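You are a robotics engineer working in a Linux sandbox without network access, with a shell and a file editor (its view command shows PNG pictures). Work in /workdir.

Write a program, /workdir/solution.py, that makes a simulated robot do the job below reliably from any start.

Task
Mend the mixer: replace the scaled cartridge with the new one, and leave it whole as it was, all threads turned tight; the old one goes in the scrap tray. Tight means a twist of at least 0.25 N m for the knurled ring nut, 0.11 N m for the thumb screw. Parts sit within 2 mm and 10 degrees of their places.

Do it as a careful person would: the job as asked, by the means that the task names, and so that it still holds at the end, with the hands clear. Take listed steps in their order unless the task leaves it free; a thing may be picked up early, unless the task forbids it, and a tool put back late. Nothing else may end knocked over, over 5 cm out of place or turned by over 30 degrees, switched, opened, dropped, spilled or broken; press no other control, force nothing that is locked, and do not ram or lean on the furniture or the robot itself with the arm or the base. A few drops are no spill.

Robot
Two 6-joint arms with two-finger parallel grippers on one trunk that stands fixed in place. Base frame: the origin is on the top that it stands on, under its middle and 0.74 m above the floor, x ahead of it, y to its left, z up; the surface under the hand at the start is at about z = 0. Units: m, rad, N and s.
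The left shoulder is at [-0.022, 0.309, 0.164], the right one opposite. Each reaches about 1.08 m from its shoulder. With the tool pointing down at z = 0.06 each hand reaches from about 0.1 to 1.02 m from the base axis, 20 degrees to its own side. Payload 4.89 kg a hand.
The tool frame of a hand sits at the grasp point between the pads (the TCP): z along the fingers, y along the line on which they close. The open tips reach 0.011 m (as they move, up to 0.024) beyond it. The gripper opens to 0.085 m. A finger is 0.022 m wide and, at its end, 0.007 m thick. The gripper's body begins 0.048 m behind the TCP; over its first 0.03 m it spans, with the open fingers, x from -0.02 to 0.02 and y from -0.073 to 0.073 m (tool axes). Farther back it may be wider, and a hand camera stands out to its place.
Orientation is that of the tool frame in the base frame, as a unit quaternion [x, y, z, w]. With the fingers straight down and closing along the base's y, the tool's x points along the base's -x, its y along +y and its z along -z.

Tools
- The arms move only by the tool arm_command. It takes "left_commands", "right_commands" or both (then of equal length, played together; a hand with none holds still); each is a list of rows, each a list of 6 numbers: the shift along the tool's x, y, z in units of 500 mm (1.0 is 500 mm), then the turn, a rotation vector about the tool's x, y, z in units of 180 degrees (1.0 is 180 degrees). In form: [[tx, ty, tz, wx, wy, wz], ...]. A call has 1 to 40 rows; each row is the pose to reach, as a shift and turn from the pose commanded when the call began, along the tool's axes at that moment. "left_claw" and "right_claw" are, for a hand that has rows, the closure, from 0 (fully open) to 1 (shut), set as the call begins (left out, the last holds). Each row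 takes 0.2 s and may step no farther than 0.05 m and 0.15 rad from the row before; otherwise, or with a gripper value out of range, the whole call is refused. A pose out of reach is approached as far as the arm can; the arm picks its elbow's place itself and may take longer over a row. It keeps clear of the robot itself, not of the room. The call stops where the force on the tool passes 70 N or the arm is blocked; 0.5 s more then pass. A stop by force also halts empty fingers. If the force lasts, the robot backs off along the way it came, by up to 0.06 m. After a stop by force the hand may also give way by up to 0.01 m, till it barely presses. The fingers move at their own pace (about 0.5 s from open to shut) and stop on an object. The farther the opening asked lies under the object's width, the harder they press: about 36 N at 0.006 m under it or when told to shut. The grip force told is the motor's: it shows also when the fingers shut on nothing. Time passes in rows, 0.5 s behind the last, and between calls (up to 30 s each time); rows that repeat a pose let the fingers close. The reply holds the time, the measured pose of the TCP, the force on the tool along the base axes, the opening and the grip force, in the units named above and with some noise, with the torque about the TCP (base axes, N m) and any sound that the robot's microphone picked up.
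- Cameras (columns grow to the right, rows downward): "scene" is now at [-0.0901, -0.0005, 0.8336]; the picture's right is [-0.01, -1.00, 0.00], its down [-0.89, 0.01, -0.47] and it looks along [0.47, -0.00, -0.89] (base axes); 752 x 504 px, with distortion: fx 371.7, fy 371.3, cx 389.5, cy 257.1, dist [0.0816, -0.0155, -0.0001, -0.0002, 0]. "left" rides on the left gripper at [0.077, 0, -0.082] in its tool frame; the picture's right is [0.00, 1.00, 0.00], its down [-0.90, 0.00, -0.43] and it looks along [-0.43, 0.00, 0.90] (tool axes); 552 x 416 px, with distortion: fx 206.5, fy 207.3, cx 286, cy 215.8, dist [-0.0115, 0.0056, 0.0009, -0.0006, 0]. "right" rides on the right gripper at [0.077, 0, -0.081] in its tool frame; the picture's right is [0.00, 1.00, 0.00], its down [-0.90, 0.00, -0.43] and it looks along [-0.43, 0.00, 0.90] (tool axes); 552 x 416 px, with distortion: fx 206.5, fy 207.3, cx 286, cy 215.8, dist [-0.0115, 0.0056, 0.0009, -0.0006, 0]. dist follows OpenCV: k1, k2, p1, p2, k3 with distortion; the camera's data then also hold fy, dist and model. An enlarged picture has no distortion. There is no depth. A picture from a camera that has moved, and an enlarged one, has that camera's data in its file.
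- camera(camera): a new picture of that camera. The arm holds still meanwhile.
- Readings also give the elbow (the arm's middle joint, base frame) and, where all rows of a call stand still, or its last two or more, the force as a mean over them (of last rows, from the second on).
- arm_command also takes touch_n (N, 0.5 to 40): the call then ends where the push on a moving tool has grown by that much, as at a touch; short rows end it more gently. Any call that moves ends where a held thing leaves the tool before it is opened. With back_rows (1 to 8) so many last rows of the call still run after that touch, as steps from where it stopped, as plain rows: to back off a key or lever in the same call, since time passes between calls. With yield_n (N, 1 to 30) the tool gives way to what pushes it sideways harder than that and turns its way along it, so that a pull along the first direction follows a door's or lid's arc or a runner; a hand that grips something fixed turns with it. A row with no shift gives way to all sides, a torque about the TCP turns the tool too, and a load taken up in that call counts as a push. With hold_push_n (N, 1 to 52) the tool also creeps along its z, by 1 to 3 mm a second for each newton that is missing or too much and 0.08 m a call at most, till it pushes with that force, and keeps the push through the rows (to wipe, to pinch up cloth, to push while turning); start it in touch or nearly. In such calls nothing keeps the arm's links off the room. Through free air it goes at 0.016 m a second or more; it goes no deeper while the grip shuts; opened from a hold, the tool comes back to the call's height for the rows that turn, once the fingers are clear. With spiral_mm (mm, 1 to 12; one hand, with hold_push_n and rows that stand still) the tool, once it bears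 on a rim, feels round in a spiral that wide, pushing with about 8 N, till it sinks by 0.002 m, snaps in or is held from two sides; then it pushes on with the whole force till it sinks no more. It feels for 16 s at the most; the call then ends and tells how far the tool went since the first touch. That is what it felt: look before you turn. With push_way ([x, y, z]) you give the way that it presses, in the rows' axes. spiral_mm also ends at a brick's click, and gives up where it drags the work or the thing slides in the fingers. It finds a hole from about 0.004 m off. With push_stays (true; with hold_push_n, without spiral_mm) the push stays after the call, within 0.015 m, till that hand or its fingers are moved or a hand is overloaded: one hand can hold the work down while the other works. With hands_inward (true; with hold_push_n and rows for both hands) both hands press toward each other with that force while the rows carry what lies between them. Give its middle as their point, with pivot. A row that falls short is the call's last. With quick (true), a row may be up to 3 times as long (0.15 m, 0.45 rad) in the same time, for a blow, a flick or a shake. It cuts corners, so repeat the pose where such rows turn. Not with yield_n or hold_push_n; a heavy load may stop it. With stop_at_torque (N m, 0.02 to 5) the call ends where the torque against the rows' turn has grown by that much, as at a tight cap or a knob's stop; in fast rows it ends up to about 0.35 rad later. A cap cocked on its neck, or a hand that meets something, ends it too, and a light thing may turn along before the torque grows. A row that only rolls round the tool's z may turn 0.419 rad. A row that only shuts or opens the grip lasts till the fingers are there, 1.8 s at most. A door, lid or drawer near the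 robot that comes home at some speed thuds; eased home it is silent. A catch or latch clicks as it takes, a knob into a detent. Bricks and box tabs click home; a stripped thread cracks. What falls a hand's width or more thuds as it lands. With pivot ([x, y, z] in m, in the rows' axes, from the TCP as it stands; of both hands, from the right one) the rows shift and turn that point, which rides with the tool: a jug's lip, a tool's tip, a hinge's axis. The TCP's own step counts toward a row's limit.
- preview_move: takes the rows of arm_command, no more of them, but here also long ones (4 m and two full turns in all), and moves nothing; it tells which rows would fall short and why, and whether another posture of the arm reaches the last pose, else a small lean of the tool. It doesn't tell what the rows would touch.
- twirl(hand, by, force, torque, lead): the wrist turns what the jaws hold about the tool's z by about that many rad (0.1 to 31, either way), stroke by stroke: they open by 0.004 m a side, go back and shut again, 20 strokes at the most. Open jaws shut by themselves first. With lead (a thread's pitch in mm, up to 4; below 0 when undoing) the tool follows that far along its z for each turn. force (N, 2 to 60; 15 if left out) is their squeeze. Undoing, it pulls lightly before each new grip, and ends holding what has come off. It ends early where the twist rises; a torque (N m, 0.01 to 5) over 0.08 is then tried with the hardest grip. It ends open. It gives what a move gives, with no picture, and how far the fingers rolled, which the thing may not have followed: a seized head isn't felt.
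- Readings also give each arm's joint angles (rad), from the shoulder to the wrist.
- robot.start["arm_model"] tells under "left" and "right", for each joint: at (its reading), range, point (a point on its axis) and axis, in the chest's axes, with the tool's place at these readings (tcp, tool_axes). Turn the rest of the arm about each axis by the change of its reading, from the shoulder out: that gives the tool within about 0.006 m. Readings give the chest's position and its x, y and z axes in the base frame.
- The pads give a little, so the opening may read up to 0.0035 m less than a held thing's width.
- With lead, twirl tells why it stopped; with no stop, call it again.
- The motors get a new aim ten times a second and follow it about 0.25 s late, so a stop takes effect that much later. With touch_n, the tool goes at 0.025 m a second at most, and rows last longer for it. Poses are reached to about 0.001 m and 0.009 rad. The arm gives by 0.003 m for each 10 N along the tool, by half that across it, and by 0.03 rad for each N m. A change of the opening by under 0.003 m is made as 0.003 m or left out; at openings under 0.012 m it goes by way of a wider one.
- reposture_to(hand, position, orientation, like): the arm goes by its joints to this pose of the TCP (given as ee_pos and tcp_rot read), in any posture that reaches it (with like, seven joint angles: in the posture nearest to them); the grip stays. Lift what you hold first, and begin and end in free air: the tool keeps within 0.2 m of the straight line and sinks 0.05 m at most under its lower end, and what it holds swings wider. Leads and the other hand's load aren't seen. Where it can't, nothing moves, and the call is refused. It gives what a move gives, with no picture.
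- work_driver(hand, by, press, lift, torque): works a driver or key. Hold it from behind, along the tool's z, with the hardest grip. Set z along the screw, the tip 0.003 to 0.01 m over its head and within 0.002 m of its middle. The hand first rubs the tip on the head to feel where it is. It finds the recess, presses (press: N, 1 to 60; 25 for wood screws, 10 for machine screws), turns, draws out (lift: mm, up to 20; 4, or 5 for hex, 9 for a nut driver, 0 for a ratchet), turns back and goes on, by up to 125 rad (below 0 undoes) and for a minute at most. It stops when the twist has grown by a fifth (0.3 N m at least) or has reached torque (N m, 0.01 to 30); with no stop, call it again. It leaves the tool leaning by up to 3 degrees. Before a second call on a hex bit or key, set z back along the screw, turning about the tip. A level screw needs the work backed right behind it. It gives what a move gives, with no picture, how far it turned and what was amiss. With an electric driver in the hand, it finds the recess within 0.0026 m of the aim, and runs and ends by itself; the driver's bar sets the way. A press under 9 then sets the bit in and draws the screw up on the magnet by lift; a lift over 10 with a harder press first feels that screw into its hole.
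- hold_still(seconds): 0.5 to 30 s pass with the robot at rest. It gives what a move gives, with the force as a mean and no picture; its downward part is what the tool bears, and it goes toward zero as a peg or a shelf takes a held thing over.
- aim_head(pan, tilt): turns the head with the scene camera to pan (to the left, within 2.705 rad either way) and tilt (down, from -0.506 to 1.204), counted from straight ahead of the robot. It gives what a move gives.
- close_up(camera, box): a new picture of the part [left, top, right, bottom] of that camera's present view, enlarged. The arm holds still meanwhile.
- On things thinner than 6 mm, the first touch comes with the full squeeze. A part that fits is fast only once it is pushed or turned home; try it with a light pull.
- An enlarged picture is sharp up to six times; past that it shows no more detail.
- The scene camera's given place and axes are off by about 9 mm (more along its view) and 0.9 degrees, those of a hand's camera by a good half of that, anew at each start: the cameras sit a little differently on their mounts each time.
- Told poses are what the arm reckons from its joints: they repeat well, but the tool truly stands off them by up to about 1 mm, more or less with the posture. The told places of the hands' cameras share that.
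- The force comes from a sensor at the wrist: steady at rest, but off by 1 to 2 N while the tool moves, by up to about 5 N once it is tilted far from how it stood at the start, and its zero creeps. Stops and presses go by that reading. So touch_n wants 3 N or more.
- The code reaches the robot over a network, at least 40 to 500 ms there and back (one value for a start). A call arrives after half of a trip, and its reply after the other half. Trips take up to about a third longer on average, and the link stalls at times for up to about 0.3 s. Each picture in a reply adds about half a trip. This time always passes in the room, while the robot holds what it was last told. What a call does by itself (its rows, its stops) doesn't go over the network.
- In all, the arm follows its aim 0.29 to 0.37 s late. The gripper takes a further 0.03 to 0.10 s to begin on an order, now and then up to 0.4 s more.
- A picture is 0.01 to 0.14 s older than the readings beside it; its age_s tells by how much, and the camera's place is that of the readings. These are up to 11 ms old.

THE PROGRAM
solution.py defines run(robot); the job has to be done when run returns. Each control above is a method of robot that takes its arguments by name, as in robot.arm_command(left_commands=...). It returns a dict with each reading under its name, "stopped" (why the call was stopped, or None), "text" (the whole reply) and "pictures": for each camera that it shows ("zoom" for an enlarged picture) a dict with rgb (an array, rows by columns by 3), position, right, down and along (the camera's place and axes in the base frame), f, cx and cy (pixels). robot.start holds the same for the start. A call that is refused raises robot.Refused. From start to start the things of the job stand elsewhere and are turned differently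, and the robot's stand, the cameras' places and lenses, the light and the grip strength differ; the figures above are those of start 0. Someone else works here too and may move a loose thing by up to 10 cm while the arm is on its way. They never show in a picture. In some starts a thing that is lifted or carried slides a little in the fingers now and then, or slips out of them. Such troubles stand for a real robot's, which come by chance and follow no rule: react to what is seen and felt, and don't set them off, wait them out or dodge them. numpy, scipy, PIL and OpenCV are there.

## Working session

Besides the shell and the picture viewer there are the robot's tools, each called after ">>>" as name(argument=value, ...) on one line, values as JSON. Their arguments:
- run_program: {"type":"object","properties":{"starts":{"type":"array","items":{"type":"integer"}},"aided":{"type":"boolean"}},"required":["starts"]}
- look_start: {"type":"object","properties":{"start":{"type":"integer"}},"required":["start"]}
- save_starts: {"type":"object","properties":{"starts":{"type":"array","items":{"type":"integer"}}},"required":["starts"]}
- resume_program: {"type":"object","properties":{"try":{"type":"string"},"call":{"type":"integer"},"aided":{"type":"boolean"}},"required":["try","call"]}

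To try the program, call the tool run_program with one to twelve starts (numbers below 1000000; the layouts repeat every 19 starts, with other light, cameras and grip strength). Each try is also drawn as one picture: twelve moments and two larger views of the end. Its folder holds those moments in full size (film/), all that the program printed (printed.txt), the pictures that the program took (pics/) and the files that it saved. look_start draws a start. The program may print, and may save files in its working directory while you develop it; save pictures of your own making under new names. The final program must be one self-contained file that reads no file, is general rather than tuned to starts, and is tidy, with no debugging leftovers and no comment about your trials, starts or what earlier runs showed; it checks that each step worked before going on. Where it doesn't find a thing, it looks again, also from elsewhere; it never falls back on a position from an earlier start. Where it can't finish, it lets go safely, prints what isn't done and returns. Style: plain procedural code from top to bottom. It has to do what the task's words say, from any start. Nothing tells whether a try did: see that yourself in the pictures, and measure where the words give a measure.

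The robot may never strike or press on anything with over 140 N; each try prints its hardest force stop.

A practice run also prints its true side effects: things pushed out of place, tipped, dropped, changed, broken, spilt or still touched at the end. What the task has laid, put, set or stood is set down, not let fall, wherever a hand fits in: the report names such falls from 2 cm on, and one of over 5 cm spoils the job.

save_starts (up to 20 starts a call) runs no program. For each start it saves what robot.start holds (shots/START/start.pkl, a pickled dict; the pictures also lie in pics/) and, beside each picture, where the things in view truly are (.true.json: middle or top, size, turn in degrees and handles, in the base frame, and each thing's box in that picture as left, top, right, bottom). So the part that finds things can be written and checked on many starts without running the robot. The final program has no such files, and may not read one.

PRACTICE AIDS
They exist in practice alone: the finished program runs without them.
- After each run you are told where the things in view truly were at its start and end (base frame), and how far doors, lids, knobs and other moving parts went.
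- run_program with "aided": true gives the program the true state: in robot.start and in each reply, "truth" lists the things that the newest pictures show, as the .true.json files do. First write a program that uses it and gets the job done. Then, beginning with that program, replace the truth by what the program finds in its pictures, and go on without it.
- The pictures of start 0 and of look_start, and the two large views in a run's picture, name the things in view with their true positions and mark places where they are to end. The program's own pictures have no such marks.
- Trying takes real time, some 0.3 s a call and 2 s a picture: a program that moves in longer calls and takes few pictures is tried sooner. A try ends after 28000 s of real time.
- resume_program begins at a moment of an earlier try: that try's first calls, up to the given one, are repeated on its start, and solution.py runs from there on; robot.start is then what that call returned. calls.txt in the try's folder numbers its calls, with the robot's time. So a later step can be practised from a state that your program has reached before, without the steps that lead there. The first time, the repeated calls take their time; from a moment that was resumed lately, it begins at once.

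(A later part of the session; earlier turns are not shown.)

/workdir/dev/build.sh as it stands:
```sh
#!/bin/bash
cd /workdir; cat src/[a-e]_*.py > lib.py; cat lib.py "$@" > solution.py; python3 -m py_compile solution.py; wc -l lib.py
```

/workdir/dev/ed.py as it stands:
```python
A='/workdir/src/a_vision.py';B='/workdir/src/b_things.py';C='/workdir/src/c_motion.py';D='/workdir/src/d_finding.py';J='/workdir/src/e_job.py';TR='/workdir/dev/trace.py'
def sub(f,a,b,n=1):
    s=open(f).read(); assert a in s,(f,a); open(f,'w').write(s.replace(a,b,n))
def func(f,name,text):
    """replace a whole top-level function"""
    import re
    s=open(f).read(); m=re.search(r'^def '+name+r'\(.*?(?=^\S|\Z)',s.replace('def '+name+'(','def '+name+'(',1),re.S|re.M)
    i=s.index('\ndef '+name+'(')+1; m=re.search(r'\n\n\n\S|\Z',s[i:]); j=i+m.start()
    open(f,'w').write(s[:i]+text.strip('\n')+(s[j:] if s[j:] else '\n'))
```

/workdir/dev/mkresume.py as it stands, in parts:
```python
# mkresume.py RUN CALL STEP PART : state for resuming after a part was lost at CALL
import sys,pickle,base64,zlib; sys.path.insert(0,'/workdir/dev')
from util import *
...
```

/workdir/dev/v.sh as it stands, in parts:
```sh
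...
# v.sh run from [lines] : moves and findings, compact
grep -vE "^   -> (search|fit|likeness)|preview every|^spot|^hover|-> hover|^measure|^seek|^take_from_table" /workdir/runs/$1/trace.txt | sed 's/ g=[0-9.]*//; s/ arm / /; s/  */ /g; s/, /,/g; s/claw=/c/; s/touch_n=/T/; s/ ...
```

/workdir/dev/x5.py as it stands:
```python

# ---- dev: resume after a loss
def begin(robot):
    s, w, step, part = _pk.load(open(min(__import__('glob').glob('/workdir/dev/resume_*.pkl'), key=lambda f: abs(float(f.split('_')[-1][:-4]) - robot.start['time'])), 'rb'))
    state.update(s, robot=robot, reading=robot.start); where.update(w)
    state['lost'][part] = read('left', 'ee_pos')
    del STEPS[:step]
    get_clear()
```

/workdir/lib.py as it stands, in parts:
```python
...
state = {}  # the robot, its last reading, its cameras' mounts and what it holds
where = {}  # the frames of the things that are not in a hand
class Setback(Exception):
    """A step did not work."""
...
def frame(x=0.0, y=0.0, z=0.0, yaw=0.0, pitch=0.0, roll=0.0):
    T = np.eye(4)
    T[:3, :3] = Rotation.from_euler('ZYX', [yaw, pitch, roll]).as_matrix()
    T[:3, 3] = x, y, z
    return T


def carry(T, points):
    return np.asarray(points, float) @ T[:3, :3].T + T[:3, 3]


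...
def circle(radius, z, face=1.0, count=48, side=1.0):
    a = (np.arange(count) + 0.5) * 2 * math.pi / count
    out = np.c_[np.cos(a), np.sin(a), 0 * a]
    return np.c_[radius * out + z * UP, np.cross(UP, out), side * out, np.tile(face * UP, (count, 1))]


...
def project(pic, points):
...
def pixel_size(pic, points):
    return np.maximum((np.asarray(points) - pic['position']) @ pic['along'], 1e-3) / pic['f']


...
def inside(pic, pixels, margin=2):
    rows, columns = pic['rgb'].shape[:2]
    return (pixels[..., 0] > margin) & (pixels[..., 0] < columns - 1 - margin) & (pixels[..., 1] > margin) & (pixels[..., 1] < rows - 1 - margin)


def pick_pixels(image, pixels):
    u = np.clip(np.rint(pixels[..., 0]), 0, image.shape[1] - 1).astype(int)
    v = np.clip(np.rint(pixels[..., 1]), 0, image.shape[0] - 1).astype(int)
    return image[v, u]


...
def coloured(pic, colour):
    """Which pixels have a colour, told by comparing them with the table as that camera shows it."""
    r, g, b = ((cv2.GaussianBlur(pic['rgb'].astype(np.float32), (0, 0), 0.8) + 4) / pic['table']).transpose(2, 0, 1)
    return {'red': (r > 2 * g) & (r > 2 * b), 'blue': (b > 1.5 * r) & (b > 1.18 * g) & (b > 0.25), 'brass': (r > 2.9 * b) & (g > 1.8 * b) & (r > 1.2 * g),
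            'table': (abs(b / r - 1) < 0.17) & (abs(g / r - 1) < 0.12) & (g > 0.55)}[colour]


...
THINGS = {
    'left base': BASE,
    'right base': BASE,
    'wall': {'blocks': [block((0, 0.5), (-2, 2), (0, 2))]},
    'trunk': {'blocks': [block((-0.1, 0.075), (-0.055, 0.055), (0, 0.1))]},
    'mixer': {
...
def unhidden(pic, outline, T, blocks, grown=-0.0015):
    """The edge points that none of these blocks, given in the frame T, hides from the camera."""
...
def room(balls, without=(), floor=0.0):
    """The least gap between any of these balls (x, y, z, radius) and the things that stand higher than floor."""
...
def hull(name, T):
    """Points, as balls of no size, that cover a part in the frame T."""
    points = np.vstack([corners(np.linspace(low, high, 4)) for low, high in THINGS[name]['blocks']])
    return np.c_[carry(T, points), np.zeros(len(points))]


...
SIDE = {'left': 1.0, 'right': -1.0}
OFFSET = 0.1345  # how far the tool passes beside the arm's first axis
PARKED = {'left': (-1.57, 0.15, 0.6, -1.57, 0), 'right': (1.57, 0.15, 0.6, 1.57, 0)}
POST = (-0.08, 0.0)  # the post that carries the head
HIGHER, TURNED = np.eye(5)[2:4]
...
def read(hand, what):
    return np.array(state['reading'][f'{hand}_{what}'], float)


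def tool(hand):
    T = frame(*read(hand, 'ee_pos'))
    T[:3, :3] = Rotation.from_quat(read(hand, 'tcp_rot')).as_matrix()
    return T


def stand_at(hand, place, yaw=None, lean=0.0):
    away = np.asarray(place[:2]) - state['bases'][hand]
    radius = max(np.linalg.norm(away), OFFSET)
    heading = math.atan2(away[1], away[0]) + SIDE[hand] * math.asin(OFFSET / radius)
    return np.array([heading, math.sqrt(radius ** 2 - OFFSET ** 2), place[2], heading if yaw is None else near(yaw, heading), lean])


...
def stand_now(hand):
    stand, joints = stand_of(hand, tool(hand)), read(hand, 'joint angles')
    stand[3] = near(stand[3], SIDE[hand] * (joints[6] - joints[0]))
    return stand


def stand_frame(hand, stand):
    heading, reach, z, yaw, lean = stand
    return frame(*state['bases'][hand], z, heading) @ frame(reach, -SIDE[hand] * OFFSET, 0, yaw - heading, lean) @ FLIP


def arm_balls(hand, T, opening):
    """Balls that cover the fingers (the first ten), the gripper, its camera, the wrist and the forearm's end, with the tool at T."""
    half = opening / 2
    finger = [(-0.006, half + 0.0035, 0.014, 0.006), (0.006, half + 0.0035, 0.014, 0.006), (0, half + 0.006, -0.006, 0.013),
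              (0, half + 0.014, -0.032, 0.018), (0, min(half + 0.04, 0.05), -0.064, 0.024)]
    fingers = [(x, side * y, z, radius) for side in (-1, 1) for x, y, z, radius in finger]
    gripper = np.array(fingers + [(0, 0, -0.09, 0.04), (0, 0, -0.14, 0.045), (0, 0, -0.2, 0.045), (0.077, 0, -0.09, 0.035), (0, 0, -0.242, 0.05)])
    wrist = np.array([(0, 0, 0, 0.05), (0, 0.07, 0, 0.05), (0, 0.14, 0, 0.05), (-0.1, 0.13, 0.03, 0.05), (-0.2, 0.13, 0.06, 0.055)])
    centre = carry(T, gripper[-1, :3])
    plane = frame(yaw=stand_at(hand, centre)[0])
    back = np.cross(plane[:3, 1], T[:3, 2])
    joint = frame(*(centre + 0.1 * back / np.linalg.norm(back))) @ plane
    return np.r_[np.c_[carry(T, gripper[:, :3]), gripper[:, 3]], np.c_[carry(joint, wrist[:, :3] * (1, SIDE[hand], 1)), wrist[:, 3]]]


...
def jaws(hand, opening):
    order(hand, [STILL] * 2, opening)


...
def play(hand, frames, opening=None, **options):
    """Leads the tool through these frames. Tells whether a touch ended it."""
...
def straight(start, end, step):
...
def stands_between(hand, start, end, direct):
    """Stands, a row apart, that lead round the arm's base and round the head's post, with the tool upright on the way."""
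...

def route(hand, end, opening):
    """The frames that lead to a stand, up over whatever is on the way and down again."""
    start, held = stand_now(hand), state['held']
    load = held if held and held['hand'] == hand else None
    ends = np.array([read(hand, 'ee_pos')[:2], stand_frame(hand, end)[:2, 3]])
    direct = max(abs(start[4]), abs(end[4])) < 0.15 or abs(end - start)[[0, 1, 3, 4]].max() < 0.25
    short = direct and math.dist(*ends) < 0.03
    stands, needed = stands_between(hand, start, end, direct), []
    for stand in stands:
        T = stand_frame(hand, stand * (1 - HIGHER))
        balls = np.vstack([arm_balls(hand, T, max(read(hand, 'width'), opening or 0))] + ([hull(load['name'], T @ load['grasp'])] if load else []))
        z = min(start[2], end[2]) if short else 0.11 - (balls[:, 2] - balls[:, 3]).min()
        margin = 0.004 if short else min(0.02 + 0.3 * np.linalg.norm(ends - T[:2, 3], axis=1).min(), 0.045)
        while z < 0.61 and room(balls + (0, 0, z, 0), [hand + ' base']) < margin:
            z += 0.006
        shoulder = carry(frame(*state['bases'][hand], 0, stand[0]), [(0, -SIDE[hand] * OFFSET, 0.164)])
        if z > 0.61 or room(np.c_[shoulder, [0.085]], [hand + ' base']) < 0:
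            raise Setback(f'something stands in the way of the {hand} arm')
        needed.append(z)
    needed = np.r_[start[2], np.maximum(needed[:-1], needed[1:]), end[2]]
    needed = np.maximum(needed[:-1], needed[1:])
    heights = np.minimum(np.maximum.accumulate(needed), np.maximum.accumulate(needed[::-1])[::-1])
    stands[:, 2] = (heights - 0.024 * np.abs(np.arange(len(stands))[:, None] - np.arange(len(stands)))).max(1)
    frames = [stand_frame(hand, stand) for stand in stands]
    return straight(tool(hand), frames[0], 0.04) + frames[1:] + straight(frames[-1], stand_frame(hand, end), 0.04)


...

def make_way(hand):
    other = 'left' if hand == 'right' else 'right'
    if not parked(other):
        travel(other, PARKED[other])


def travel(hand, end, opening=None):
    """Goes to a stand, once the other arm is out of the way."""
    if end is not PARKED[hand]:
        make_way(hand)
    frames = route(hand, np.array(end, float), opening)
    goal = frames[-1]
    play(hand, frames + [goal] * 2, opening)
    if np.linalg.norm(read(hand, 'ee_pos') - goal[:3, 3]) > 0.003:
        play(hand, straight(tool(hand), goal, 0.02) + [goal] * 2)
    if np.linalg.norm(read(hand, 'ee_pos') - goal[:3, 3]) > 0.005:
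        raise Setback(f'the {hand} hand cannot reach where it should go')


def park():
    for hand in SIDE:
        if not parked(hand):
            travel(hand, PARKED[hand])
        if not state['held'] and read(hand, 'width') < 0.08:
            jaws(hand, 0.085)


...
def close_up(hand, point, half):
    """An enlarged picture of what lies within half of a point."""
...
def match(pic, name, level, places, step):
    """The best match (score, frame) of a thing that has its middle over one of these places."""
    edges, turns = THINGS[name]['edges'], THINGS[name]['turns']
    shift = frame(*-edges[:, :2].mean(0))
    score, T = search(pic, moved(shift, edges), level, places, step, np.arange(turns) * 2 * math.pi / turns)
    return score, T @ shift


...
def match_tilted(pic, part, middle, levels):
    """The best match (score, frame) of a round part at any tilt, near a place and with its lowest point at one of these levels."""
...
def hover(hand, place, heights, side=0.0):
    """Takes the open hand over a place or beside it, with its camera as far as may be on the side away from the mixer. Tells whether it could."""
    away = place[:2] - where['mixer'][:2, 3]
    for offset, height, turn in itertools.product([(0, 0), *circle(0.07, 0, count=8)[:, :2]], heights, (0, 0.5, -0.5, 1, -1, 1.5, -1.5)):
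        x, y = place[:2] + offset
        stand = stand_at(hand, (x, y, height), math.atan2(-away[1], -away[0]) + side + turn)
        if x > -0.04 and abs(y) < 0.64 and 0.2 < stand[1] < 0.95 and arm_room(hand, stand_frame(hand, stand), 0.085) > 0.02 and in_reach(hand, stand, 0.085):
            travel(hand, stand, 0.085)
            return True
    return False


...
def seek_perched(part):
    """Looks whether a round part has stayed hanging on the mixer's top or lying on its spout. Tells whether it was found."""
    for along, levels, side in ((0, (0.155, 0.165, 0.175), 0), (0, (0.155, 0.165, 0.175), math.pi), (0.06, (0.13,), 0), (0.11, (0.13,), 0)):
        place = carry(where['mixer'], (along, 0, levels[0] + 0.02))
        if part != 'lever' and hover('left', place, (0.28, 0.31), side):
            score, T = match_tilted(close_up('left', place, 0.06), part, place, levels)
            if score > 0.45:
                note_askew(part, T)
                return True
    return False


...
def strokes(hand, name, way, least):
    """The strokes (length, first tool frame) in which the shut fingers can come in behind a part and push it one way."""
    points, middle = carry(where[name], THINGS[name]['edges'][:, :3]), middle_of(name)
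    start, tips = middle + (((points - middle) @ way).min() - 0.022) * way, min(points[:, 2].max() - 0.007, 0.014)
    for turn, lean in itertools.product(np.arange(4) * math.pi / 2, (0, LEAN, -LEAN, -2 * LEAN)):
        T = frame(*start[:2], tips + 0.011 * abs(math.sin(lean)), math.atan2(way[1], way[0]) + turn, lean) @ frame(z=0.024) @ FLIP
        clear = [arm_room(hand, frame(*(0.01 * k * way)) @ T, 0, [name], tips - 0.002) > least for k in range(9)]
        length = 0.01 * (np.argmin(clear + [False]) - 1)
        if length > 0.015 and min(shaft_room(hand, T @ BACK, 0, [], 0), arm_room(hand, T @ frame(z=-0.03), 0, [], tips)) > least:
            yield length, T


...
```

```bash
cd /workdir && cat runs/043_start130/printed.txt | head -30; grep -vE "^   -> (search|fit|likeness)" runs/043_start130/trace.txt | sed 's/ g=[0-9.]*//; s/ arm / /; s/  */ /g; s/, /,/g' | cut -c1-190 | head -150
```

```text
While trying to fit the ring nut and turn it tight: the fingers did not get the ring nut askew.
While trying to fit the ring nut and turn it tight: neither hand can get at the ring nut.
While trying to fit the ring nut and turn it tight: the fingers did not get the ring nut askew.
While trying to fit the ring nut and turn it tight: the ring nut does not come to stand upright.
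Not done: fit the ring nut and turn it tight; fit the shroud; fit the lever; turn the thumb screw tight.
calls 422 time 1640.5
seek ring nut
 #1 t=446.6 n=25 p=[-75. 269.5 600.5] y=-89.8 F=[0.1,-0.7,0.2] Tz=0.02 w=0.0 
 #2 t=448.4 n=2 claw=0.0 p=[-74. 269.6 600.2] y=-89.8 F=[0.1,-0.5,0.9] Tz=0.01 w=0.0852 
 #3 camera scene knurled ring nut:[769 81 7]y-95t180
spot
 -> spot False 
hover left
 #4 preview every row is in reach
 #5 t=455.4 n=25 claw=0.0 p=[549. 104.1 297.8] y=-142.4 F=[0.0,0.0,0.2] Tz=0.01 w=0.0852 
 -> hover True 
 #6 camera left knurled ring nut:[769 81 7]y-95t180
spot
 -> spot True ring nut upside down <[768. 80. 0.] yaw -0.0 tilt 0.0>
hover left
 -> hover False 
align_camera right
 #7 t=462.6 n=25 p=[-73.9 269.7 601.8] y=-90.0 F=[0.2,0.4,0.4] Tz=0.01 w=0.0852 
 #8 t=466.8 Rn=16 Rclaw=0.0 p=[ 245.9 -130.4 340.7] y=171.7 F=[-0.2,0.1,-0.2] Tz=0.0 w=0.0852 
 #9 camera right knurled ring nut:[769 81 7]y-95t180
 #10 t=469.4 Rn=6 p=[ 242.6 -129.6 274.7] y=172.3 F=[0.2,0.4,0.1] Tz=0.01 w=0.0852 
 #11 close_up right knurled ring nut:[769 81 7]y-95t180
 #12 t=473.9 Rn=16 p=[ 242.8 -129.9 275.4] y=80.7 F=[-0.1,0.0,0.0] Tz=0.02 w=0.0852 
 #13 close_up right knurled ring nut:[769 81 7]y-95t180
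 #14 t=478.4 Rn=16 p=[ 243.2 -129.8 274.7] y=-11.2 F=[0.2,0.2,-0.3] Tz=0.01 w=0.0852 
 #15 close_up right knurled ring nut:[769 81 7]y-95t180
 #16 t=482.8 Rn=16 p=[ 243.1 -130. 275. ] y=-102.8 F=[0.3,0.0,0.0] Tz=0.0 w=0.0852 
 #17 close_up right knurled ring nut:[769 81 7]y-95t180
 -> align_camera <[ 245.8 -128.8 0. ] yaw 89.9 tilt 0.0> 
hover right
 -> hover False 
spot
 -> spot True ring nut on edge <[762.8 86.9 0. ] yaw 167.0 tilt 0.0>
hover left
 -> hover False 
hover right
 -> hover False 
spot
 -> spot True ring nut on edge <[755.5 51.7 0. ] yaw 60.0 tilt 0.0>
hover left
 -> hover False 
hover right
 -> hover False 
hover left
 #18 t=492.2 Rn=23 p=[ -54.5 -235.7 528.1] y=66.7 F=[0.0,0.4,-0.5] Tz=0.0 w=0.0852 
 #19 t=494.3 Rn=6 p=[ -73.9 -270.3 600. ] y=89.6 F=[0.2,0.2,-0.6] Tz=0.0 w=0.0852 
 #20 preview every row is in reach
 #21 t=499.9 n=22 claw=0.0 p=[349.9 -24.9 298.9] y=-135.1 F=[-0.2,-0.2,0.6] Tz=0.01 w=0.0852 
 -> hover True 
 #22 camera left knurled ring nut:[769 81 7]y-95t180
spot
 -> spot False 
hover left
 #23 preview every row is in reach
 #24 t=504.9 n=16 claw=0.0 p=[139. -23.8 299.4] y=-45.2 F=[0.4,0.0,0.1] Tz=0.01 w=0.0852 
 -> hover True 
 #25 camera left knurled ring nut:[769 81 7]y-95t180
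spot
 -> spot False 
hover left
 #26 preview every row is in reach
 #27 t=509.7 n=16 claw=0.0 p=[ 139.7 -235.8 300.4] y=45.4 F=[0.0,-0.2,0.4] Tz=0.01 w=0.0852 
 -> hover True 
 #28 camera left knurled ring nut:[769 81 7]y-95t180
spot
 -> spot False 
hover left
 #29 preview every row is in reach
 #30 t=516.4 n=24 claw=0.0 p=[ 289.7 -243.7 300.1] y=-128.6 F=[-0.3,-0.4,0.1] Tz=0.02 w=0.0852 
 #31 t=519.6 n=12 claw=0.0 p=[ 351.5 -235.8 300.6] y=163.7 F=[-0.2,0.0,0.9] Tz=0.02 w=0.0852 
 -> hover True 
 #32 camera left knurled ring nut:[769 81 7]y-95t180
spot
 -> spot False 
hover left
 #33 preview every row is in reach
 #34 t=526.4 n=24 claw=0.0 p=[ 257. -280.7 299.1] y=-22.6 F=[0.3,-0.6,0.7] Tz=0.02 w=0.0852 
 #35 t=530.4 n=16 claw=0.0 p=[ 199.3 -299.7 300.6] y=74.9 F=[0.4,-0.2,1.0] Tz=0.01 w=0.0852 
 -> hover True 
 #36 camera left knurled ring nut:[769 81 7]y-95t180
spot
 -> spot False 
hover left
 #37 preview every row is in reach
 #38 t=537.6 n=24 claw=0.0 p=[ 328.7 -244.7 300. ] y=-98.5 F=[-0.4,-0.3,0.2] Tz=0.02 w=0.0852 
 #39 t=541.8 n=17 claw=0.0 p=[ 400.4 -200.2 299.7] y=155.5 F=[-0.7,-1.0,0.5] Tz=0.02 w=0.0852 
 -> hover True 
 #40 camera left knurled ring nut:[769 81 7]y-95t180
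spot
 -> spot False 
hover left
 #41 preview every row is in reach
 #42 t=547.6 n=17 claw=0.0 p=[449.4 200.5 299. ] y=-121.8 F=[0.4,-0.4,0.8] Tz=0.03 w=0.0852 
 -> hover True 
 #43 camera left knurled ring nut:[769 81 7]y-95t180
spot
 -> spot True ring nut on edge <[750.9 95.4 0. ] yaw 173.0 tilt 0.0>
hover left
 -> hover False 
hover right
 -> hover False 
spot
 -> spot False 
hover left
 #44 preview every row is in reach
 #45 t=553.8 n=16 claw=0.0 p=[299.2 549.7 300.4] y=-94.5 F=[0.2,-0.1,0.5] Tz=0.02 w=0.0852 
 -> hover True 
 #46 camera left knurled ring nut:[769 81 7]y-95t180
spot
 -> spot False 
 -> seek False 
 #47 t=560.8 n=28 claw=0.224 p=[ 243.9 -130. 262.3] y=149.4 F=[0.7,0.3,-0.2] Tz=0.01 w=0.066 
measure_on_mixer left ring nut
 #48 close_up left knurled ring nut:[769 81 7]y-95t180
 -> measure_on_mixer (<[ 245. -129.8 161. ] yaw 90.2 tilt 0.1>,0.2249) 
seek_perched ring nut
hover left
 #49 preview every row is in reach
 #50 t=564.0 n=8 claw=0.0 p=[ 244.9 -129.6 279.9] y=179.8 F=[0.0,-0.2,0.1] Tz=0.01 w=0.0852 
 -> hover True 
 #51 close_up left knurled ring nut:[769 81 7]y-95t180
hover left
 #52 preview every row is in reach
 #53 t=581.4 n=24 claw=0.0 p=[ 245.2 -130.7 280. ] y=-7.3 F=[0.1,-0.4,1.0] Tz=0.0 w=0.0852 
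 #54 t=583.0 n=4 claw=0.0 p=[ 245.1 -129.5 280.1] y=0.0 F=[0.3,-0.8,0.2] Tz=0.01 w=0.0852 
 -> hover True 
 #55 close_up left knurled ring nut:[769 81 7]y-95t180
hover left
 #56 preview every row is in reach
 #57 t=597.6 n=16 claw=0.0 p=[244.6 -70.3 280.4] y=-89.7 F=[-0.2,-0.3,0.4] Tz=0.02 w=0.0852 
 -> hover True 
 #58 close_up left knurled ring nut:[769 81 7]y-95t180
hover left
 #59 preview every row is in reach
 #60 t=603.9 n=6 claw=0.0 p=[244.4 -20.3 280. ] y=-89.7 F=[0.2,-0.1,0.8] Tz=0.02 w=0.0852 
 -> hover True 
 #61 close_up left knurled ring nut:[769 81 7]y-95t180
 -> seek_perched True 
take_from_table left ring nut
 #62 preview every row is in reach
 #63 t=613.3 n=20 claw=0.171 p=[271.2 -35.5 210.7] y=0.1 l=30 F=[-0.6,-1.0,0.9] Tz=-0.07 w=0.0711 
 #64 preview every row is in reach
 #65 t=616.8 touch_n=4 n=12 p=[270.5 -36.5 166.8] y=0.1 l=30 F=[-0.5,-0.7,0.3] Tz=-0.05 w=0.0711 
 #66 t=618.4 n=2 claw=1.0 p=[270.4 -36.4 166.8] y=0.1 l=30 F=[-0.6,-0.7,0.4] Tz=-0.05 w=0.0 
 #67 t=620.1 n=2 claw=0.171 p=[270.4 -36.4 166.7] y=0.1 l=30 F=[-0.2,-0.9,0.4] Tz=-0.06 w=0.0705 
 #68 t=621.7 n=4 p=[270.4 -36.2 206.1] y=0.1 l=30 F=[-0.4,-0.8,-0.6] Tz=-0.06 w=0.0705 
 SETBACK in take_from_table the fingers did not get the ring nut askew
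 #69 t=623.2 n=2 claw=0.029 p=[270.4 -36.2 206. ] y=0.1 l=30 F=[-0.4,-1.2,-0.5] Tz=-0.09 w=0.0825 
 #70 t=624.6 n=3 p=[271.2 -36.3 236.7] y=0.2 l=30 F=[-0.2,-1.5,-0.1] Tz=-0.12 w=0.0825 
seek ring nut
 #71 t=630.2 n=23 p=[-72.1 272.3 599.6] y=-90.3 F=[-0.2,-0.1,0.1] Tz=0.01 w=0.0825 
```

```bash
cd /workdir && grep -vE "^   -> (search|fit|likeness)|preview every|^spot|^hover|spot False|hover True|camera " runs/043_start130/trace.txt | sed 's/ g=[0-9.]*//; s/ arm / /; s/  */ /g; s/, /,/g; s/ Tz=[-0-9.]*//' | cut -c1-150 | awk 'f||/#71 /{f=1;print}' | grep -E "shove|->|SETBACK|close_up|touch" | head -90
```

```text
 -> spot True ring nut <[760. 88. 0.] yaw -0.0 tilt 0.0>
 -> hover False 
 -> hover False 
 -> seek False 
 #105 close_up left knurled ring nut:[769 81 7]y-95t180
 -> measure_on_mixer (<[ 244.9 -129.8 163.4] yaw 90.2 tilt 0.1>,0.2281) 
 #108 close_up left knurled ring nut:[769 81 7]y-95t180
 #112 close_up left knurled ring nut:[769 81 7]y-95t180
 #115 close_up left knurled ring nut:[769 81 7]y-95t180
 -> seek_perched True 
 -> take_from_table False 
 -> take_from_table False 
shove left ring nut
 -> shove False 
shove right ring nut
 -> shove False 
shove left ring nut
 -> shove False 
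shove right ring nut
 -> shove False 
 -> spot True ring nut <[758. 88. 0.] yaw -0.0 tilt 0.0>
 -> hover False 
 -> hover False 
 -> spot True ring nut on edge <[750.9 95.5 0. ] yaw 174.0 tilt 0.0>
 -> hover False 
 -> hover False 
 -> seek False 
 #149 close_up left knurled ring nut:[769 81 7]y-95t180
 -> measure_on_mixer (<[ 245. -130. 162.5] yaw 90.2 tilt 0.1>,0.2224) 
 #152 close_up left knurled ring nut:[769 81 7]y-95t180
 #156 close_up left knurled ring nut:[769 81 7]y-95t180
 #159 close_up left knurled ring nut:[769 81 7]y-95t180
 #162 close_up left knurled ring nut:[769 81 7]y-95t180
 -> seek_perched True 
 #166 t=908.5 touch_n=4 n=12 p=[270.9 -36.2 165.9] y=-0.2 l=30 F=[-1.2,-1.1,0.9] w=0.0705 
 SETBACK in take_from_table the fingers did not get the ring nut askew
 -> spot True ring nut <[760. 88. 0.] yaw -0.0 tilt 0.0>
 -> hover False 
 -> hover False 
 -> spot True ring nut on edge <[748.9 96.3 0. ] yaw -176.0 tilt 0.0>
 #205 close_up left knurled ring nut:[769 81 7]y-95t180
 -> measure True ring nut upside down <[768.4 82.2 -0. ] yaw 5.2 tilt 0.0>
 -> seek True 
 -> take_from_table False 
 -> take_from_table False 
shove left ring nut
 #208 t=1003.5 touch_n=5 n=18 p=[750.4 36.6 32.4] y=-7.6 l=-30 F=[-0.2,1.5,0.9] w=0.0 
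 #209 t=1008.4 touch_n=12 n=20 p=[761.9 116.7 32. ] y=-7.6 l=-30 F=[0.6,0.8,0.7] w=0.0 
 -> shove True 
 -> spot True ring nut upside down <[776. 154. 0.] yaw -0.0 tilt 0.0>
 -> hover False 
 -> hover False 
 -> spot True ring nut on edge <[760.9 149.5 0. ] yaw 174.0 tilt 0.0>
 #217 close_up left knurled ring nut:[774 146 7]y-87t180
 -> measure True ring nut upside down <[773.8 146.7 -0. ] yaw -0.6 tilt 0.0>
 -> seek True 
 -> take_from_table False 
 -> take_from_table False 
shove left ring nut
 #220 t=1055.1 touch_n=5 n=18 p=[756.4 191.5 32.2] y=7.4 l=-30 F=[0.1,1.2,0.5] w=0.0 
 #221 t=1060.0 touch_n=12 n=20 p=[766.3 113.1 32.2] y=7.5 l=-30 F=[0.6,1.8,0.4] w=0.0 
 -> shove True 
 -> spot True ring nut <[774. 84. 0.] yaw -0.0 tilt 0.0>
 #230 close_up left knurled ring nut:[775 83 7]y-94t180
 -> measure True ring nut upside down <[774.2 83.2 -0. ] yaw 0.3 tilt 0.0>
 -> seek True 
 -> take_from_table False 
 -> take_from_table False 
shove left ring nut
 #233 t=1104.3 touch_n=5 n=18 p=[723.5 84.2 27.4] y=112.4 l=60 F=[1.0,3.0,1.2] w=0.0 
 #234 t=1106.6 touch_n=12 n=8 p=[738.7 92.4 29. ] y=112.7 l=59 F=[-1.9,3.3,1.1] w=0.0 row 8: TOUCH 
 -> shove True 
 -> spot True ring nut upside down <[774. 90. 0.] yaw -0.0 tilt 0.0>
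 #243 close_up left knurled ring nut:[775 83 7]y-95t180
 -> measure True ring nut upside down <[773.9 83.4 -0. ] yaw 5.5 tilt 0.0>
 -> seek True 
 -> take_from_table False 
 -> take_from_table False 
shove left ring nut
 #246 t=1149.8 touch_n=5 n=18 p=[722.7 84.5 28. ] y=112.5 l=60 F=[1.6,3.3,1.2] w=0.0 
 #247 t=1151.9 touch_n=12 n=8 p=[735.1 90.4 27.2] y=112.5 l=60 F=[-0.2,3.1,1.1] w=0.0 row 7: TOUCH 
 -> shove True 
 -> spot True ring nut upside down <[774. 90. 0.] yaw -0.0 tilt 0.0>
 #256 close_up left knurled ring nut:[775 84 7]y-97t180
 -> measure True ring nut upside down <[773.6 84.4 -0. ] yaw -1.6 tilt 0.0>
 -> seek True 
 -> take_from_table False 
 -> take_from_table False 
shove left ring nut
 #259 t=1194.6 touch_n=5 n=18 p=[721.7 85.7 28.1] y=112.5 l=59 F=[1.5,3.2,1.8] w=0.0 
```

```bash
cd /workdir && cat runs/042_start140/printed.txt | head; grep -vE "^   -> (search|fit|likeness)|preview every|^spot|^hover|spot False|hover True" runs/042_start140/trace.txt | sed 's/ g=[0-9.]*//; s/ arm / /; s/  */ /g; s/, /,/g; s/ Tz=[-0-9.]*//' | cut -c1-150 | grep -E "shove|->|SETBACK|close_up|touch|camera" | head -70
```

```text
While trying to fit the shroud: neither hand can get at the shroud.
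While trying to fit the shroud: neither hand can get at the shroud.
While trying to fit the shroud: neither hand can get at the shroud.
While trying to fit the shroud: the fingers did not get the shroud askew.
Not done: fit the shroud; fit the lever; turn the thumb screw tight.
calls 513 time 829.5
 #5 camera scene chrome shroud:[ -19 -327 11]y-136t180
 -> spot True shroud upside down <[ -30. -326. 0.] yaw -0.0 tilt 0.0>
 #12 close_up left chrome shroud:[ -19 -327 11]y-136t180
 -> measure False 
 -> spot True shroud on edge <[ -32.5 -305. 0. ] yaw -80.0 tilt 0.0>
 #21 close_up left chrome shroud:[ -19 -327 11]y-136t180
 -> measure True shroud upside down <[ -18.9 -327. 0. ] yaw -7.3 tilt 0.0>
 -> seek True 
 #24 t=238.0 touch_n=4 n=10 p=[295.1 19.9 175.5] y=156.6 F=[-0.3,0.6,0.0] w=0.0663 
 #42 t=283.6 touch_n=40 n=4 p=[295. 20.2 195.3] y=117.6 F=[1.0,0.3,-1.6] w=0.0507 
 #44 camera scene knurled ring nut:[295 21 226]y113t1
 -> spot True scrap tray <[311.2 309.9 0. ] yaw -87.0 tilt 0.0>
 -> free_place <[ 200. -200. 0.] yaw -92.5 tilt 0.0> 
 #49 close_up left knurled ring nut:[ 200 -200 50]y-73t0
 -> measure_in_hand None <[ 1.3 -0.2 23. ] yaw 27.4 tilt 0.4> world <[ 199.7 -198.4 45.1] yaw -92.3 tilt 0.3>
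 #50 t=299.8 touch_n=4 n=18 p=[ 201.6 -201.8 24.3] y=-65.4 F=[0.6,0.3,0.5] w=0.0503 row 16: TOUCH 
 #54 t=309.3 touch_n=4 n=11 p=[295. 20.1 188.3] y=-43.3 F=[0.8,0.1,-0.4] w=0.0499 
 #56 t=312.4 touch_n=40 n=4 p=[294.7 19.9 199.6] y=-43.3 F=[0.8,0.5,-0.9] w=0.0261 
 #58 camera scene scaled cartridge:[295 20 215]y-90t0
 -> spot True scrap tray <[311.2 309.9 0. ] yaw -87.0 tilt 0.0>
 #61 camera left scaled cartridge:[313 308 126]y-41t0
 -> spot True scrap tray <[309.2 309.9 0. ] yaw -90.0 tilt 0.0>
 #64 close_up left scaled cartridge:[309 310 91]y-41t0
 -> measure_in_hand None <[ 1.1 -0.3 77.7] yaw -133.7 tilt 0.4> world <[308.1 309.1 49.1] yaw 139.4 tilt 0.2>
 #65 t=326.5 touch_n=4 n=18 p=[310.4 310.5 81.6] y=5.7 F=[0.3,0.2,0.1] w=0.0261 row 16: TOUCH 
 #68 close_up left scaled cartridge:[310 310 46]y-41t0
 -> measure True old cartridge <[309.3 309.9 5.2] yaw 138.9 tilt 0.3>
 #71 close_up left new cartridge:[400 42 42]y3t0
 -> measure True new cartridge <[399.1 42.6 0. ] yaw -177.8 tilt 0.0>
 #74 close_up left new cartridge:[400 42 42]y3t0
 -> measure True new cartridge <[400.5 42.5 0.1] yaw -176.6 tilt 0.0>
 #76 t=351.0 touch_n=4 n=12 p=[400.6 42.8 77.3] y=170.5 F=[0.6,0.3,0.2] w=0.0495 
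 -> take_from_table True 
 #81 close_up left new cartridge:[296 21 222]y-91t0
 -> measure_in_hand None <[-0.2 -0.4 77.7] yaw -12.7 tilt 0.3> world <[295.8 20.3 179.6] yaw 90.1 tilt 0.2>
 #82 t=373.6 touch_n=4 n=40 p=[295.2 19.1 190.1] y=77.4 F=[0.1,0.4,-0.7] w=0.0257 
 #83 t=375.1 touch_n=4 n=2 p=[295.1 19.5 188.7] y=77.3 F=[0.0,0.0,0.3] w=0.0257 row 2: TOUCH 
 #88 close_up left new cartridge:[295 20 153]y-91t0
 -> measure_on_mixer (<[295.1 19.8 111.7] yaw 90.1 tilt 0.2>,0.6407) 
 #91 close_up left knurled ring nut:[ 201 -202 7]y-73t0
 -> measure True ring nut <[ 201.3 -202.3 0.1] yaw -0.8 tilt 0.0>
 #93 t=391.7 touch_n=4 n=12 p=[ 201.4 -202.5 23.3] y=62.4 F=[0.3,0.6,0.2] w=0.0663 
 -> take_from_table True 
 #98 close_up left knurled ring nut:[295 21 213]y-18t1
 -> measure_in_hand None <[ 0.2 -0.2 23.4] yaw 63.2 tilt 0.3> world <[295.4 20.3 207. ] yaw 54.6 tilt 0.7>
 #99 t=404.2 touch_n=4 n=19 p=[295.3 19.7 179.9] y=117.7 F=[0.2,0.2,0.1] w=0.0507 row 19: TOUCH 
 #104 t=414.2 touch_n=4 n=9 p=[295.5 20.2 180.1] y=117.7 F=[0.2,0.4,-0.2] w=0.0663 
 #122 close_up left knurled ring nut:[295 20 158]y-34t0
 -> measure_on_mixer (<[294.5 20.1 152.5] yaw 90.2 tilt 0.5>,0.5957) 
 -> take_from_table False 
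align_camera right
 #130 camera right 
 #132 close_up right 
 #134 close_up right 
 #136 close_up right 
 #138 close_up right 
 -> align_camera <[295.3 20. 0. ] yaw 89.4 tilt 0.0> 
 -> take_from_table False 
shove left shroud
 -> shove False 
shove right shroud
 -> shove False 
shove left shroud
 -> shove False 
shove right shroud
 -> shove False 
 #223 camera scene chrome shroud:[ -19 -327 11]y-136t180
 -> spot True shroud upside down <[ -28. -326. 0.] yaw -0.0 tilt 0.0>
 #230 close_up left chrome shroud:[ -19 -327 11]y-136t180
 -> measure False 
```

```bash
cd /workdir && cat > /tmp/e.py <<'EOF'
import sys; sys.path.insert(0,'/workdir/dev')
from ed import *
func(C,'route','''
def route(hand, end, opening):
    """The frames that lead to a stand, up over whatever is on the way and down again."""
    start, held = stand_now(hand), state['held']
    load = held if held and held['hand'] == hand else None
    ends = np.array([read(hand, 'ee_pos')[:2], stand_frame(hand, end)[:2, 3]])
    direct = max(abs(start[4]), abs(end[4])) < 0.15 or abs(end - start)[[0, 1, 3, 4]].max() < 0.25
    short = direct and math.dist(*ends) < 0.03
    stands, needed = stands_between(hand, start, end, direct), []
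    for stand in stands:
        T = stand_frame(hand, stand * (1 - HIGHER))
        balls = np.vstack([arm_balls(hand, T, max(read(hand, 'width'), opening or 0))] + ([hull(load['name'], T @ load['grasp'])] if load else []))
        z = min(start[2], end[2]) if short else 0.11 - (balls[:, 2] - balls[:, 3]).min()
        margin = 0.004 if short else min(0.02 + 0.3 * np.linalg.norm(ends - T[:2, 3], axis=1).min(), 0.045)
        while z < 0.61 and room(balls + (0, 0, z, 0), [hand + ' base', 'wall']) < margin:
            z += 0.006
        if z > 0.61 or room(np.vstack([balls + (0, 0, z, 0), shoulder_ball(hand, T)]), [hand + ' base']) < 0:
            raise Setback(f'something stands in the way of the {hand} arm')
        needed.append(z)
    needed = np.r_[start[2], np.maximum(needed[:-1], needed[1:]), end[2]]
    needed = np.maximum(needed[:-1], needed[1:])
    heights = np.minimum(np.maximum.accumulate(needed), np.maximum.accumulate(needed[::-1])[::-1])
    stands[:, 2] = (heights - 0.024 * np.abs(np.arange(len(stands))[:, None] - np.arange(len(stands)))).max(1)
    frames = [stand_frame(hand, stand) for stand in stands]
    return straight(tool(hand), frames[0], 0.04) + frames[1:] + straight(frames[-1], stand_frame(hand, end), 0.04)
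''')
sub(C,'''def arm_balls(hand''','''def shoulder_ball(hand, T):
    """A ball that covers the shoulder, which swings round the arm's base, with the tool at T."""
    heading = stand_at(hand, carry(T, WRIST))[0]
    return np.r_[carry(frame(*state['bases'][hand], 0, heading), (0, -SIDE[hand] * OFFSET, 0.164)), 0.085]


def arm_balls(hand''')
sub(C,"(0.077, 0, -0.09, 0.035), (0, 0, -0.242, 0.05)])","(0.077, 0, -0.09, 0.035), (*WRIST, 0.05)])")
sub(C,"centre = carry(T, gripper[-1, :3])","centre = carry(T, WRIST)")
sub(C,"PARKED = {","WRIST = (0.0, 0.0, -0.242)  # in the tool frame\nPARKED = {")
func(C,'parked','''
def go(hand, end, opening=None):
    frames = route(hand, np.array(end, float), opening)
    goal = frames[-1]
    play(hand, frames + [goal] * 2, opening)
    if np.linalg.norm(read(hand, 'ee_pos') - goal[:3, 3]) > 0.003:
        play(hand, straight(tool(hand), goal, 0.02) + [goal] * 2)
    if np.linalg.norm(read(hand, 'ee_pos') - goal[:3, 3]) > 0.005:
        raise Setback(f'the {hand} hand cannot reach where it should go')


def park_arm(hand, outward=False):
    """Folds an arm up, facing the head's post or away from it."""
    heading = SIDE[hand] * (1.57 if outward else -1.57)
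    stand = np.array([heading, 0.15, 0.6, heading, 0])
    if abs(stand_now(hand) - stand).max() > 0.05:
        go(hand, stand)
''')
func(C,'make_way','''
def make_way(hand, end):
    """Parks the other arm, facing outward while the hand is behind that arm's base or is to go there."""
    places = read(hand, 'ee_pos'), stand_frame(hand, end)[:3, 3]
    park_arm('left' if hand == 'right' else 'right', any(x < 0.08 and SIDE[hand] * y < -0.22 for x, y, _ in places))
''')
func(C,'travel','''
def travel(hand, end, opening=None):
    """Goes to a stand, once the other arm is out of the way."""
    make_way(hand, end)
    go(hand, end, opening)
''')
func(C,'park','''
def park():
    for hand in sorted(SIDE, key=lambda hand: read(hand, 'ee_pos')[2] > 0.5):
        park_arm(hand)
        if not state['held'] and read(hand, 'width') < 0.08:
            jaws(hand, 0.085)
''')
sub(C,"PARKED = {'left': (-1.57, 0.15, 0.6, -1.57, 0), 'right': (1.57, 0.15, 0.6, 1.57, 0)}\n","")
sub(C,"    make_way(hand)\n    try:","    make_way(hand, end)\n    try:")
sub(D,"[(0, 0), *circle(0.07, 0, count=8)[:, :2]]","[(0, 0), *circle(0.07, 0, count=8)[:, :2], *circle(0.12, 0, count=8)[:, :2]]")
sub(J,"if length > 0.015 and","if length > 0.025 and")
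EOF
python3 /tmp/e.py; grep -n "PARKED\|parked(" src/*.py dev/trace.py dev/x*.py dev/mkresume.py; cat dev/mkresume.py; ls dev
```

```text
# mkresume.py RUN CALL STEP PART : state for resuming after a part was lost at CALL
import sys,pickle,base64,zlib; sys.path.insert(0,'/workdir/dev')
from util import *
import lib; from lib import *
run,N,step,part=sys.argv[1],int(sys.argv[2]),int(sys.argv[3]),sys.argv[4]
R=recs(run); start=pickle.load(open(f"/workdir/shots/{run.split('start')[1]}/start.pkl",'rb'))
class Rb: pass
rb=Rb(); rb.start=start; begin(rb)
r=[r for r in R if r['n']>N][0]
state['fixes']=dict(r['fixes']); state['aligned']={h for h in SIDE if abs(r['fixes'][h]).sum()>0}
for q in R:
    if q['n']<=N and 'seen' in q and 'table' in q['seen']: state['table'].setdefault(q['camera'],q['seen']['table'])
sc=[q for q in R if q['camera']=='scene'][0]
state['first view']=state['overview']=corrected(sc['pic'],r['fixes']['scene'])
del state['robot'],state['reading']
W={k:v for k,v in r['where'].items() if not k.startswith(part)}
t=float([l for l in open(f'/workdir/runs/{run}/calls.txt') if l.split()[0]==str(N)][0].split()[1])
pickle.dump((state,W,step,part),open(f'/workdir/dev/resume_{t:.1f}.pkl','wb')); print(t)
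print(list(W))
base.py
build.sh
e1.py
e10.py
e11.py
e12.py
e13.py
e14.py
e15.py
e16.py
e17.py
e18.py
e19.py
e2.py
e20.py
e21.py
e22.py
e23.py
e24.py
e25.py
e26.py
e27.py
e28.py
e29.py
e3.py
e30.py
e31.py
e32.py
e33.py
e34.py
e35.py
e36.py
e37.py
e38.py
e39.py
e4.py
e5.py
e6.py
e7.py
e8.py
e9.py
ed.py
lib.sh
m.sh
mk.sh
mkresume.py
mont.py
resume_183.6.pkl
resume_183.9.pkl
resume_284.3.pkl
resume_378.4.pkl
resume_440.6.pkl
resume_835.1.pkl
show.py
slides.py
src_028
src_035
src_036
tr.sh
trace.py
truth.py
util.py
v.sh
x1.py
x2.py
x3.py
x4.py
x5.py
z.sh
```

```bash
cd /workdir && cat > /tmp/e.py <<'EOF'
import sys; sys.path.insert(0,'/workdir/dev')
from ed import *
func(C,'stands_between','''
def upright(hand, stand):
    """The stand in which the tool hangs straight down from where its body is."""
    return np.r_[stand_at(hand, carry(stand_frame(hand, stand), (0, 0, -0.1)))[:2], stand[2:4], 0]


def stands_between(hand, start, end, direct):
    """Stands, a row apart, that lead round the arm's base and round the head's post, with the tool upright on the way."""
    shares = np.linspace(0, 1, 25)[:, None]
    first, last = (start, end) if direct else (upright(hand, start), upright(hand, end))
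    for bulge in np.arange(0, 1, 0.1):
        swing = SIDE[hand] * bulge * np.sin(math.pi * shares) * (1, 0, 0, 1, 0)
        stands = np.vstack([start, first + shares * (last - first) + swing, end])
        places = np.array([stand_frame(hand, stand)[:2, 3] for stand in stands])
        gaps = np.linalg.norm(places - POST, axis=1)
        if gaps.min() > min(0.2, gaps[0], gaps[-1]) - 0.01:
            break
    steps = np.maximum(np.linalg.norm(np.diff(places, axis=0), axis=1) / 0.034, abs(np.diff(stands[:, 3:], axis=0)).sum(1) / 0.135)
    rows = np.cumsum(np.r_[0, steps + 1e-6])
    return np.stack([np.interp(np.linspace(0, rows[-1], 1 + math.ceil(rows[-1])), rows, values) for values in stands.T], 1)
''')
sub(D,"""            score, T = match_tilted(close_up('left', place, 0.06), part, place, levels)
""","""            pic = close_up('left', place, 0.06)
            score, T = match_tilted(dict(pic, marked=may_show(pic, part, 15)), part, place, levels)
""")
func(D,'spot','''
def may_show(pic, name, width, marked=True):
    """Those of the marked pixels that have a colour which a thing may have, spread to this width."""
    marked = marked & ~coloured(pic, 'table')
    if 'colour' in THINGS[name]:
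        marked &= coloured(pic, THINGS[name]['colour'])
    return cv2.dilate(marked.astype(np.uint8), np.ones((width, width))) > 0


def spot(pic, names, places, marked=True, least=0.25):
    """Looks for a thing in any of these lies, at those of the places that are marked in the picture, and notes where it is."""
    width, matches = 3 + 2 * int(0.014 / np.median(pixel_size(pic, np.insert(places, 2, 0, 1)))), []
    pic, marked = dict(pic, marked=may_show(pic, names[0], 7, marked)), may_show(pic, names[0], width, marked)
    for name in names:
        middles = np.insert(places, 2, 0.5 * THINGS[name]['edges'][:, 2].max(), 1)
        pixels = project(pic, middles)
        middles = middles[inside(pic, pixels) & pick_pixels(marked, pixels)]
        for other in where.keys() - set(names):
            middles = middles[unhidden(pic, middles, where[other], THINGS[other]['blocks'])]
        if len(middles):
            matches.append((*match(pic, name, 0, middles[:, :2], 0.006), name))
    score, T, name = max(matches, key=lambda entry: entry[0], default=(0, None, None))
    if score > least:
        where[name] = T
    return score > least
''')
EOF
python3 /tmp/e.py; dev/build.sh dev/trace.py dev/x5.py; cat dev/util.py dev/e35.py; ls runs/040_start129/pics | head -40
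```

```text
1549 lib.py
import json,glob,cv2,numpy as np,sys
def load(f):
    p=json.load(open(f[:-4]+'.json'))
    for k in ('position','right','down','along','dist'):
        if k in p: p[k]=np.array(p[k],float)
    p['rgb']=cv2.imread(f)[:,:,::-1].copy(); p['file']=f
    return p
def pics(run,kind='*'):
    d=sorted(glob.glob(f'/workdir/runs/{run}*'))[0]
    return [load(f) for f in sorted(glob.glob(f'{d}/pics/*_{kind}.png'))]
def pic(run,n):
    d=sorted(glob.glob(f'/workdir/runs/{run}*'))[0]
    return load(glob.glob(f'{d}/pics/{n:03d}_*.png')[0])
def tile(ims,cols,out='/workdir/m1.png',size=None):
    if size: ims=[cv2.resize(i,size,interpolation=cv2.INTER_AREA) for i in ims]
    ims=list(ims)
    while len(ims)%cols: ims.append(ims[0]*0)
    cv2.imwrite(out,np.vstack([np.hstack(ims[i:i+cols]) for i in range(0,len(ims),cols)])[:,:,::-1])
sys.path.insert(0,'/workdir')
def draw(p,outline,scale=1,col=(0,255,0),im=None):
    from lib import project,facing
    if im is None: im=cv2.resize(p['rgb'],None,fx=scale,fy=scale,interpolation=cv2.INTER_CUBIC)
    for u,v in project(p,outline[facing(p,outline),:3]):
        if abs(u)<5000 and abs(v)<5000: cv2.circle(im,(int(round(((u+.5)*scale-.5)*16)),int(round(((v+.5)*scale-.5)*16))),16,col,-1,cv2.LINE_AA,4)
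    return im
import pickle
def recs(run):
    """pictures of a traced run, corrected, with the trace's records"""
    from lib import corrected
    d=sorted(glob.glob(f'/workdir/runs/{run}*'))[0]
    D=pickle.load(open(d+'/data.pkl','rb'))
    F=[f for f in sorted(glob.glob(d+'/pics/*.png')) if not f.split('/')[-1].startswith('000')]
    assert len(F)==len(D),(len(F),len(D))
    for r,f in zip(D,F):
        p=load(f); r['raw']=p; r['pic']=corrected(p,r['fixes'].get(r['camera'],np.zeros(6)))
        if 'seen' in r: r['pic']=dict(r['seen'],rgb=p['rgb'])
        r['true']={t['name']:t for t in r['truth'] or []}
    return D
import sys,os,time,pickle; sys.path.insert(0,'/workdir/dev')
from e27 import *
ims=[]
for a in sys.argv[1:]:
    run,n,part=a.split(':'); r={r['n']:r for r in recs(run)}[int(n)]; pic=dict(r['pic']); t=r['true'].get(TRUE[part])
    where.clear(); where.update(r['where'])
    top=r['caller'][0]=='measure_on_mixer'
    middle=where['mixer'][:3,3] if top else middle_of(lie_of(part)); where.pop(lie_of(part),None)
    m=unexplained(pic,0.002)
    if not top: pic['marked']=m
    s,T=match_tilted(pic,part,middle,(0.155,0.165,0.175) if top else (ground(middle),))
    print(a,round(s,2),carry(T,(0,0,SOLIDS[part][:,2].max()/2)).round(4),round(math.degrees(math.acos(T[2,2]))),t and (t['centre'],t['tilt']))
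    ims.append(draw(dict(pic,rgb=(pic['rgb']*(0.55+0.45*(m|top)[...,None])).astype(np.uint8)),moved(T,SOLIDS[part])))
tile(ims,3,size=(480,362))
162_zoom.json
162_zoom.png
166_scene.json
166_scene.png
169_left.json
169_left.png
172_left.json
172_left.png
175_left.json
175_left.png
179_left.json
179_left.png
183_left.json
183_left.png
188_left.json
188_left.png
192_left.json
192_left.png
196_left.json
196_left.png
199_left.json
199_left.png
201_zoom.json
201_zoom.png
204_zoom.json
204_zoom.png
217_zoom.json
217_zoom.png
223_zoom.json
223_zoom.png
228_scene.json
228_scene.png
232_zoom.json
232_zoom.png
242_scene.json
242_scene.png
245_left.json
245_left.png
248_zoom.json
248_zoom.png
```

>>> resume_program(try="035_start130", call=192, aided=true)

```text
start 130: the program ran to its end; ended at 790 s after 180 calls; force stops 0; side effects: none; picture: runs/045_start130/film.png
truly, at the start (base frame, m): new cartridge middle [0.285, -0.379, 0.042], turned 178.0 degrees; mixer lever middle [0.245, -0.09, 0.188], turned -90.0 degrees; chrome shroud middle [0.245, -0.13, 0.161], turned -90.0 degrees; thumb screw middle [0.245, -0.13, 0.199], turned -90.0 degrees; scrap top [0.26, 0.16, 0.004], turned -90.0 degrees; leaflet middle [0.444, -0.179, 0.133], turned -87.0 degrees
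truly, at the end (base frame, m): new cartridge middle [0.245, -0.13, 0.153], turned -89.0 degrees; mixer lever middle [0.245, -0.09, 0.187], turned -89.0 degrees; knurled ring nut middle [0.245, -0.13, 0.158], turned 92.0 degrees; chrome shroud middle [0.245, -0.13, 0.161], turned -46.0 degrees; thumb screw middle [0.245, -0.13, 0.199], turned 43.0 degrees; scaled cartridge middle [0.26, 0.159, 0.046], turned 30.0 degrees; scrap top [0.26, 0.16, 0.004], turned -90.0 degrees
The mixer is mended.
calls 180 time 790.1
```

>>> resume_program(try="036_start140", call=79, aided=true)

```text
start 140: the program ran to its end; ended at 1293 s after 534 calls; force stops 0; side effects: none; picture: runs/046_start140/film.png
truly, at the start (base frame, m): new cartridge middle [0.4, 0.042, 0.042], turned 3.0 degrees; mixer lever middle [0.295, 0.059, 0.188], turned -90.0 degrees; chrome shroud middle [0.295, 0.02, 0.161], turned -90.0 degrees; thumb screw middle [0.295, 0.02, 0.199], turned -90.0 degrees; scrap top [0.31, 0.31, 0.004], turned -90.0 degrees; leaflet middle [0.585, -0.082, 0.133], turned -74.0 degrees
truly, at the end (base frame, m): new cartridge middle [0.4, 0.042, 0.042], turned 3.0 degrees; mixer lever middle [0.325, -0.128, 0.013], turned 59.0 degrees; knurled ring nut middle [0.295, 0.02, 0.158], turned -90.0 degrees; chrome shroud middle [0.179, -0.124, 0.011], turned 93.0 degrees; thumb screw middle [0.346, -0.094, 0.024], turned -140.0 degrees; scaled cartridge middle [0.295, 0.02, 0.153], turned -90.0 degrees; scrap top [0.313, 0.288, 0.004], turned -93.0 degrees
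While trying to take off the ring nut: the fingers did not get the ring nut.
While trying to take off the ring nut: the ring nut is nowhere to be seen.
While trying to put the old cartridge in the scrap tray: the fingers did not get the old cartridge.
While trying to put the old cartridge in the scrap tray: the fingers did not get the old cartridge askew.
While trying to put the old cartridge in the scrap tray: the fingers did not get the old cartridge askew.
While trying to put the old cartridge in the scrap tray: the fingers did not get the old cartridge askew.
Not done: put the old cartridge in the scrap tray; fit the new cartridge; fit the ring nut and turn it tight; fit the shroud; fit the lever; turn the thumb screw tight.
calls 534 time 1292.9
```

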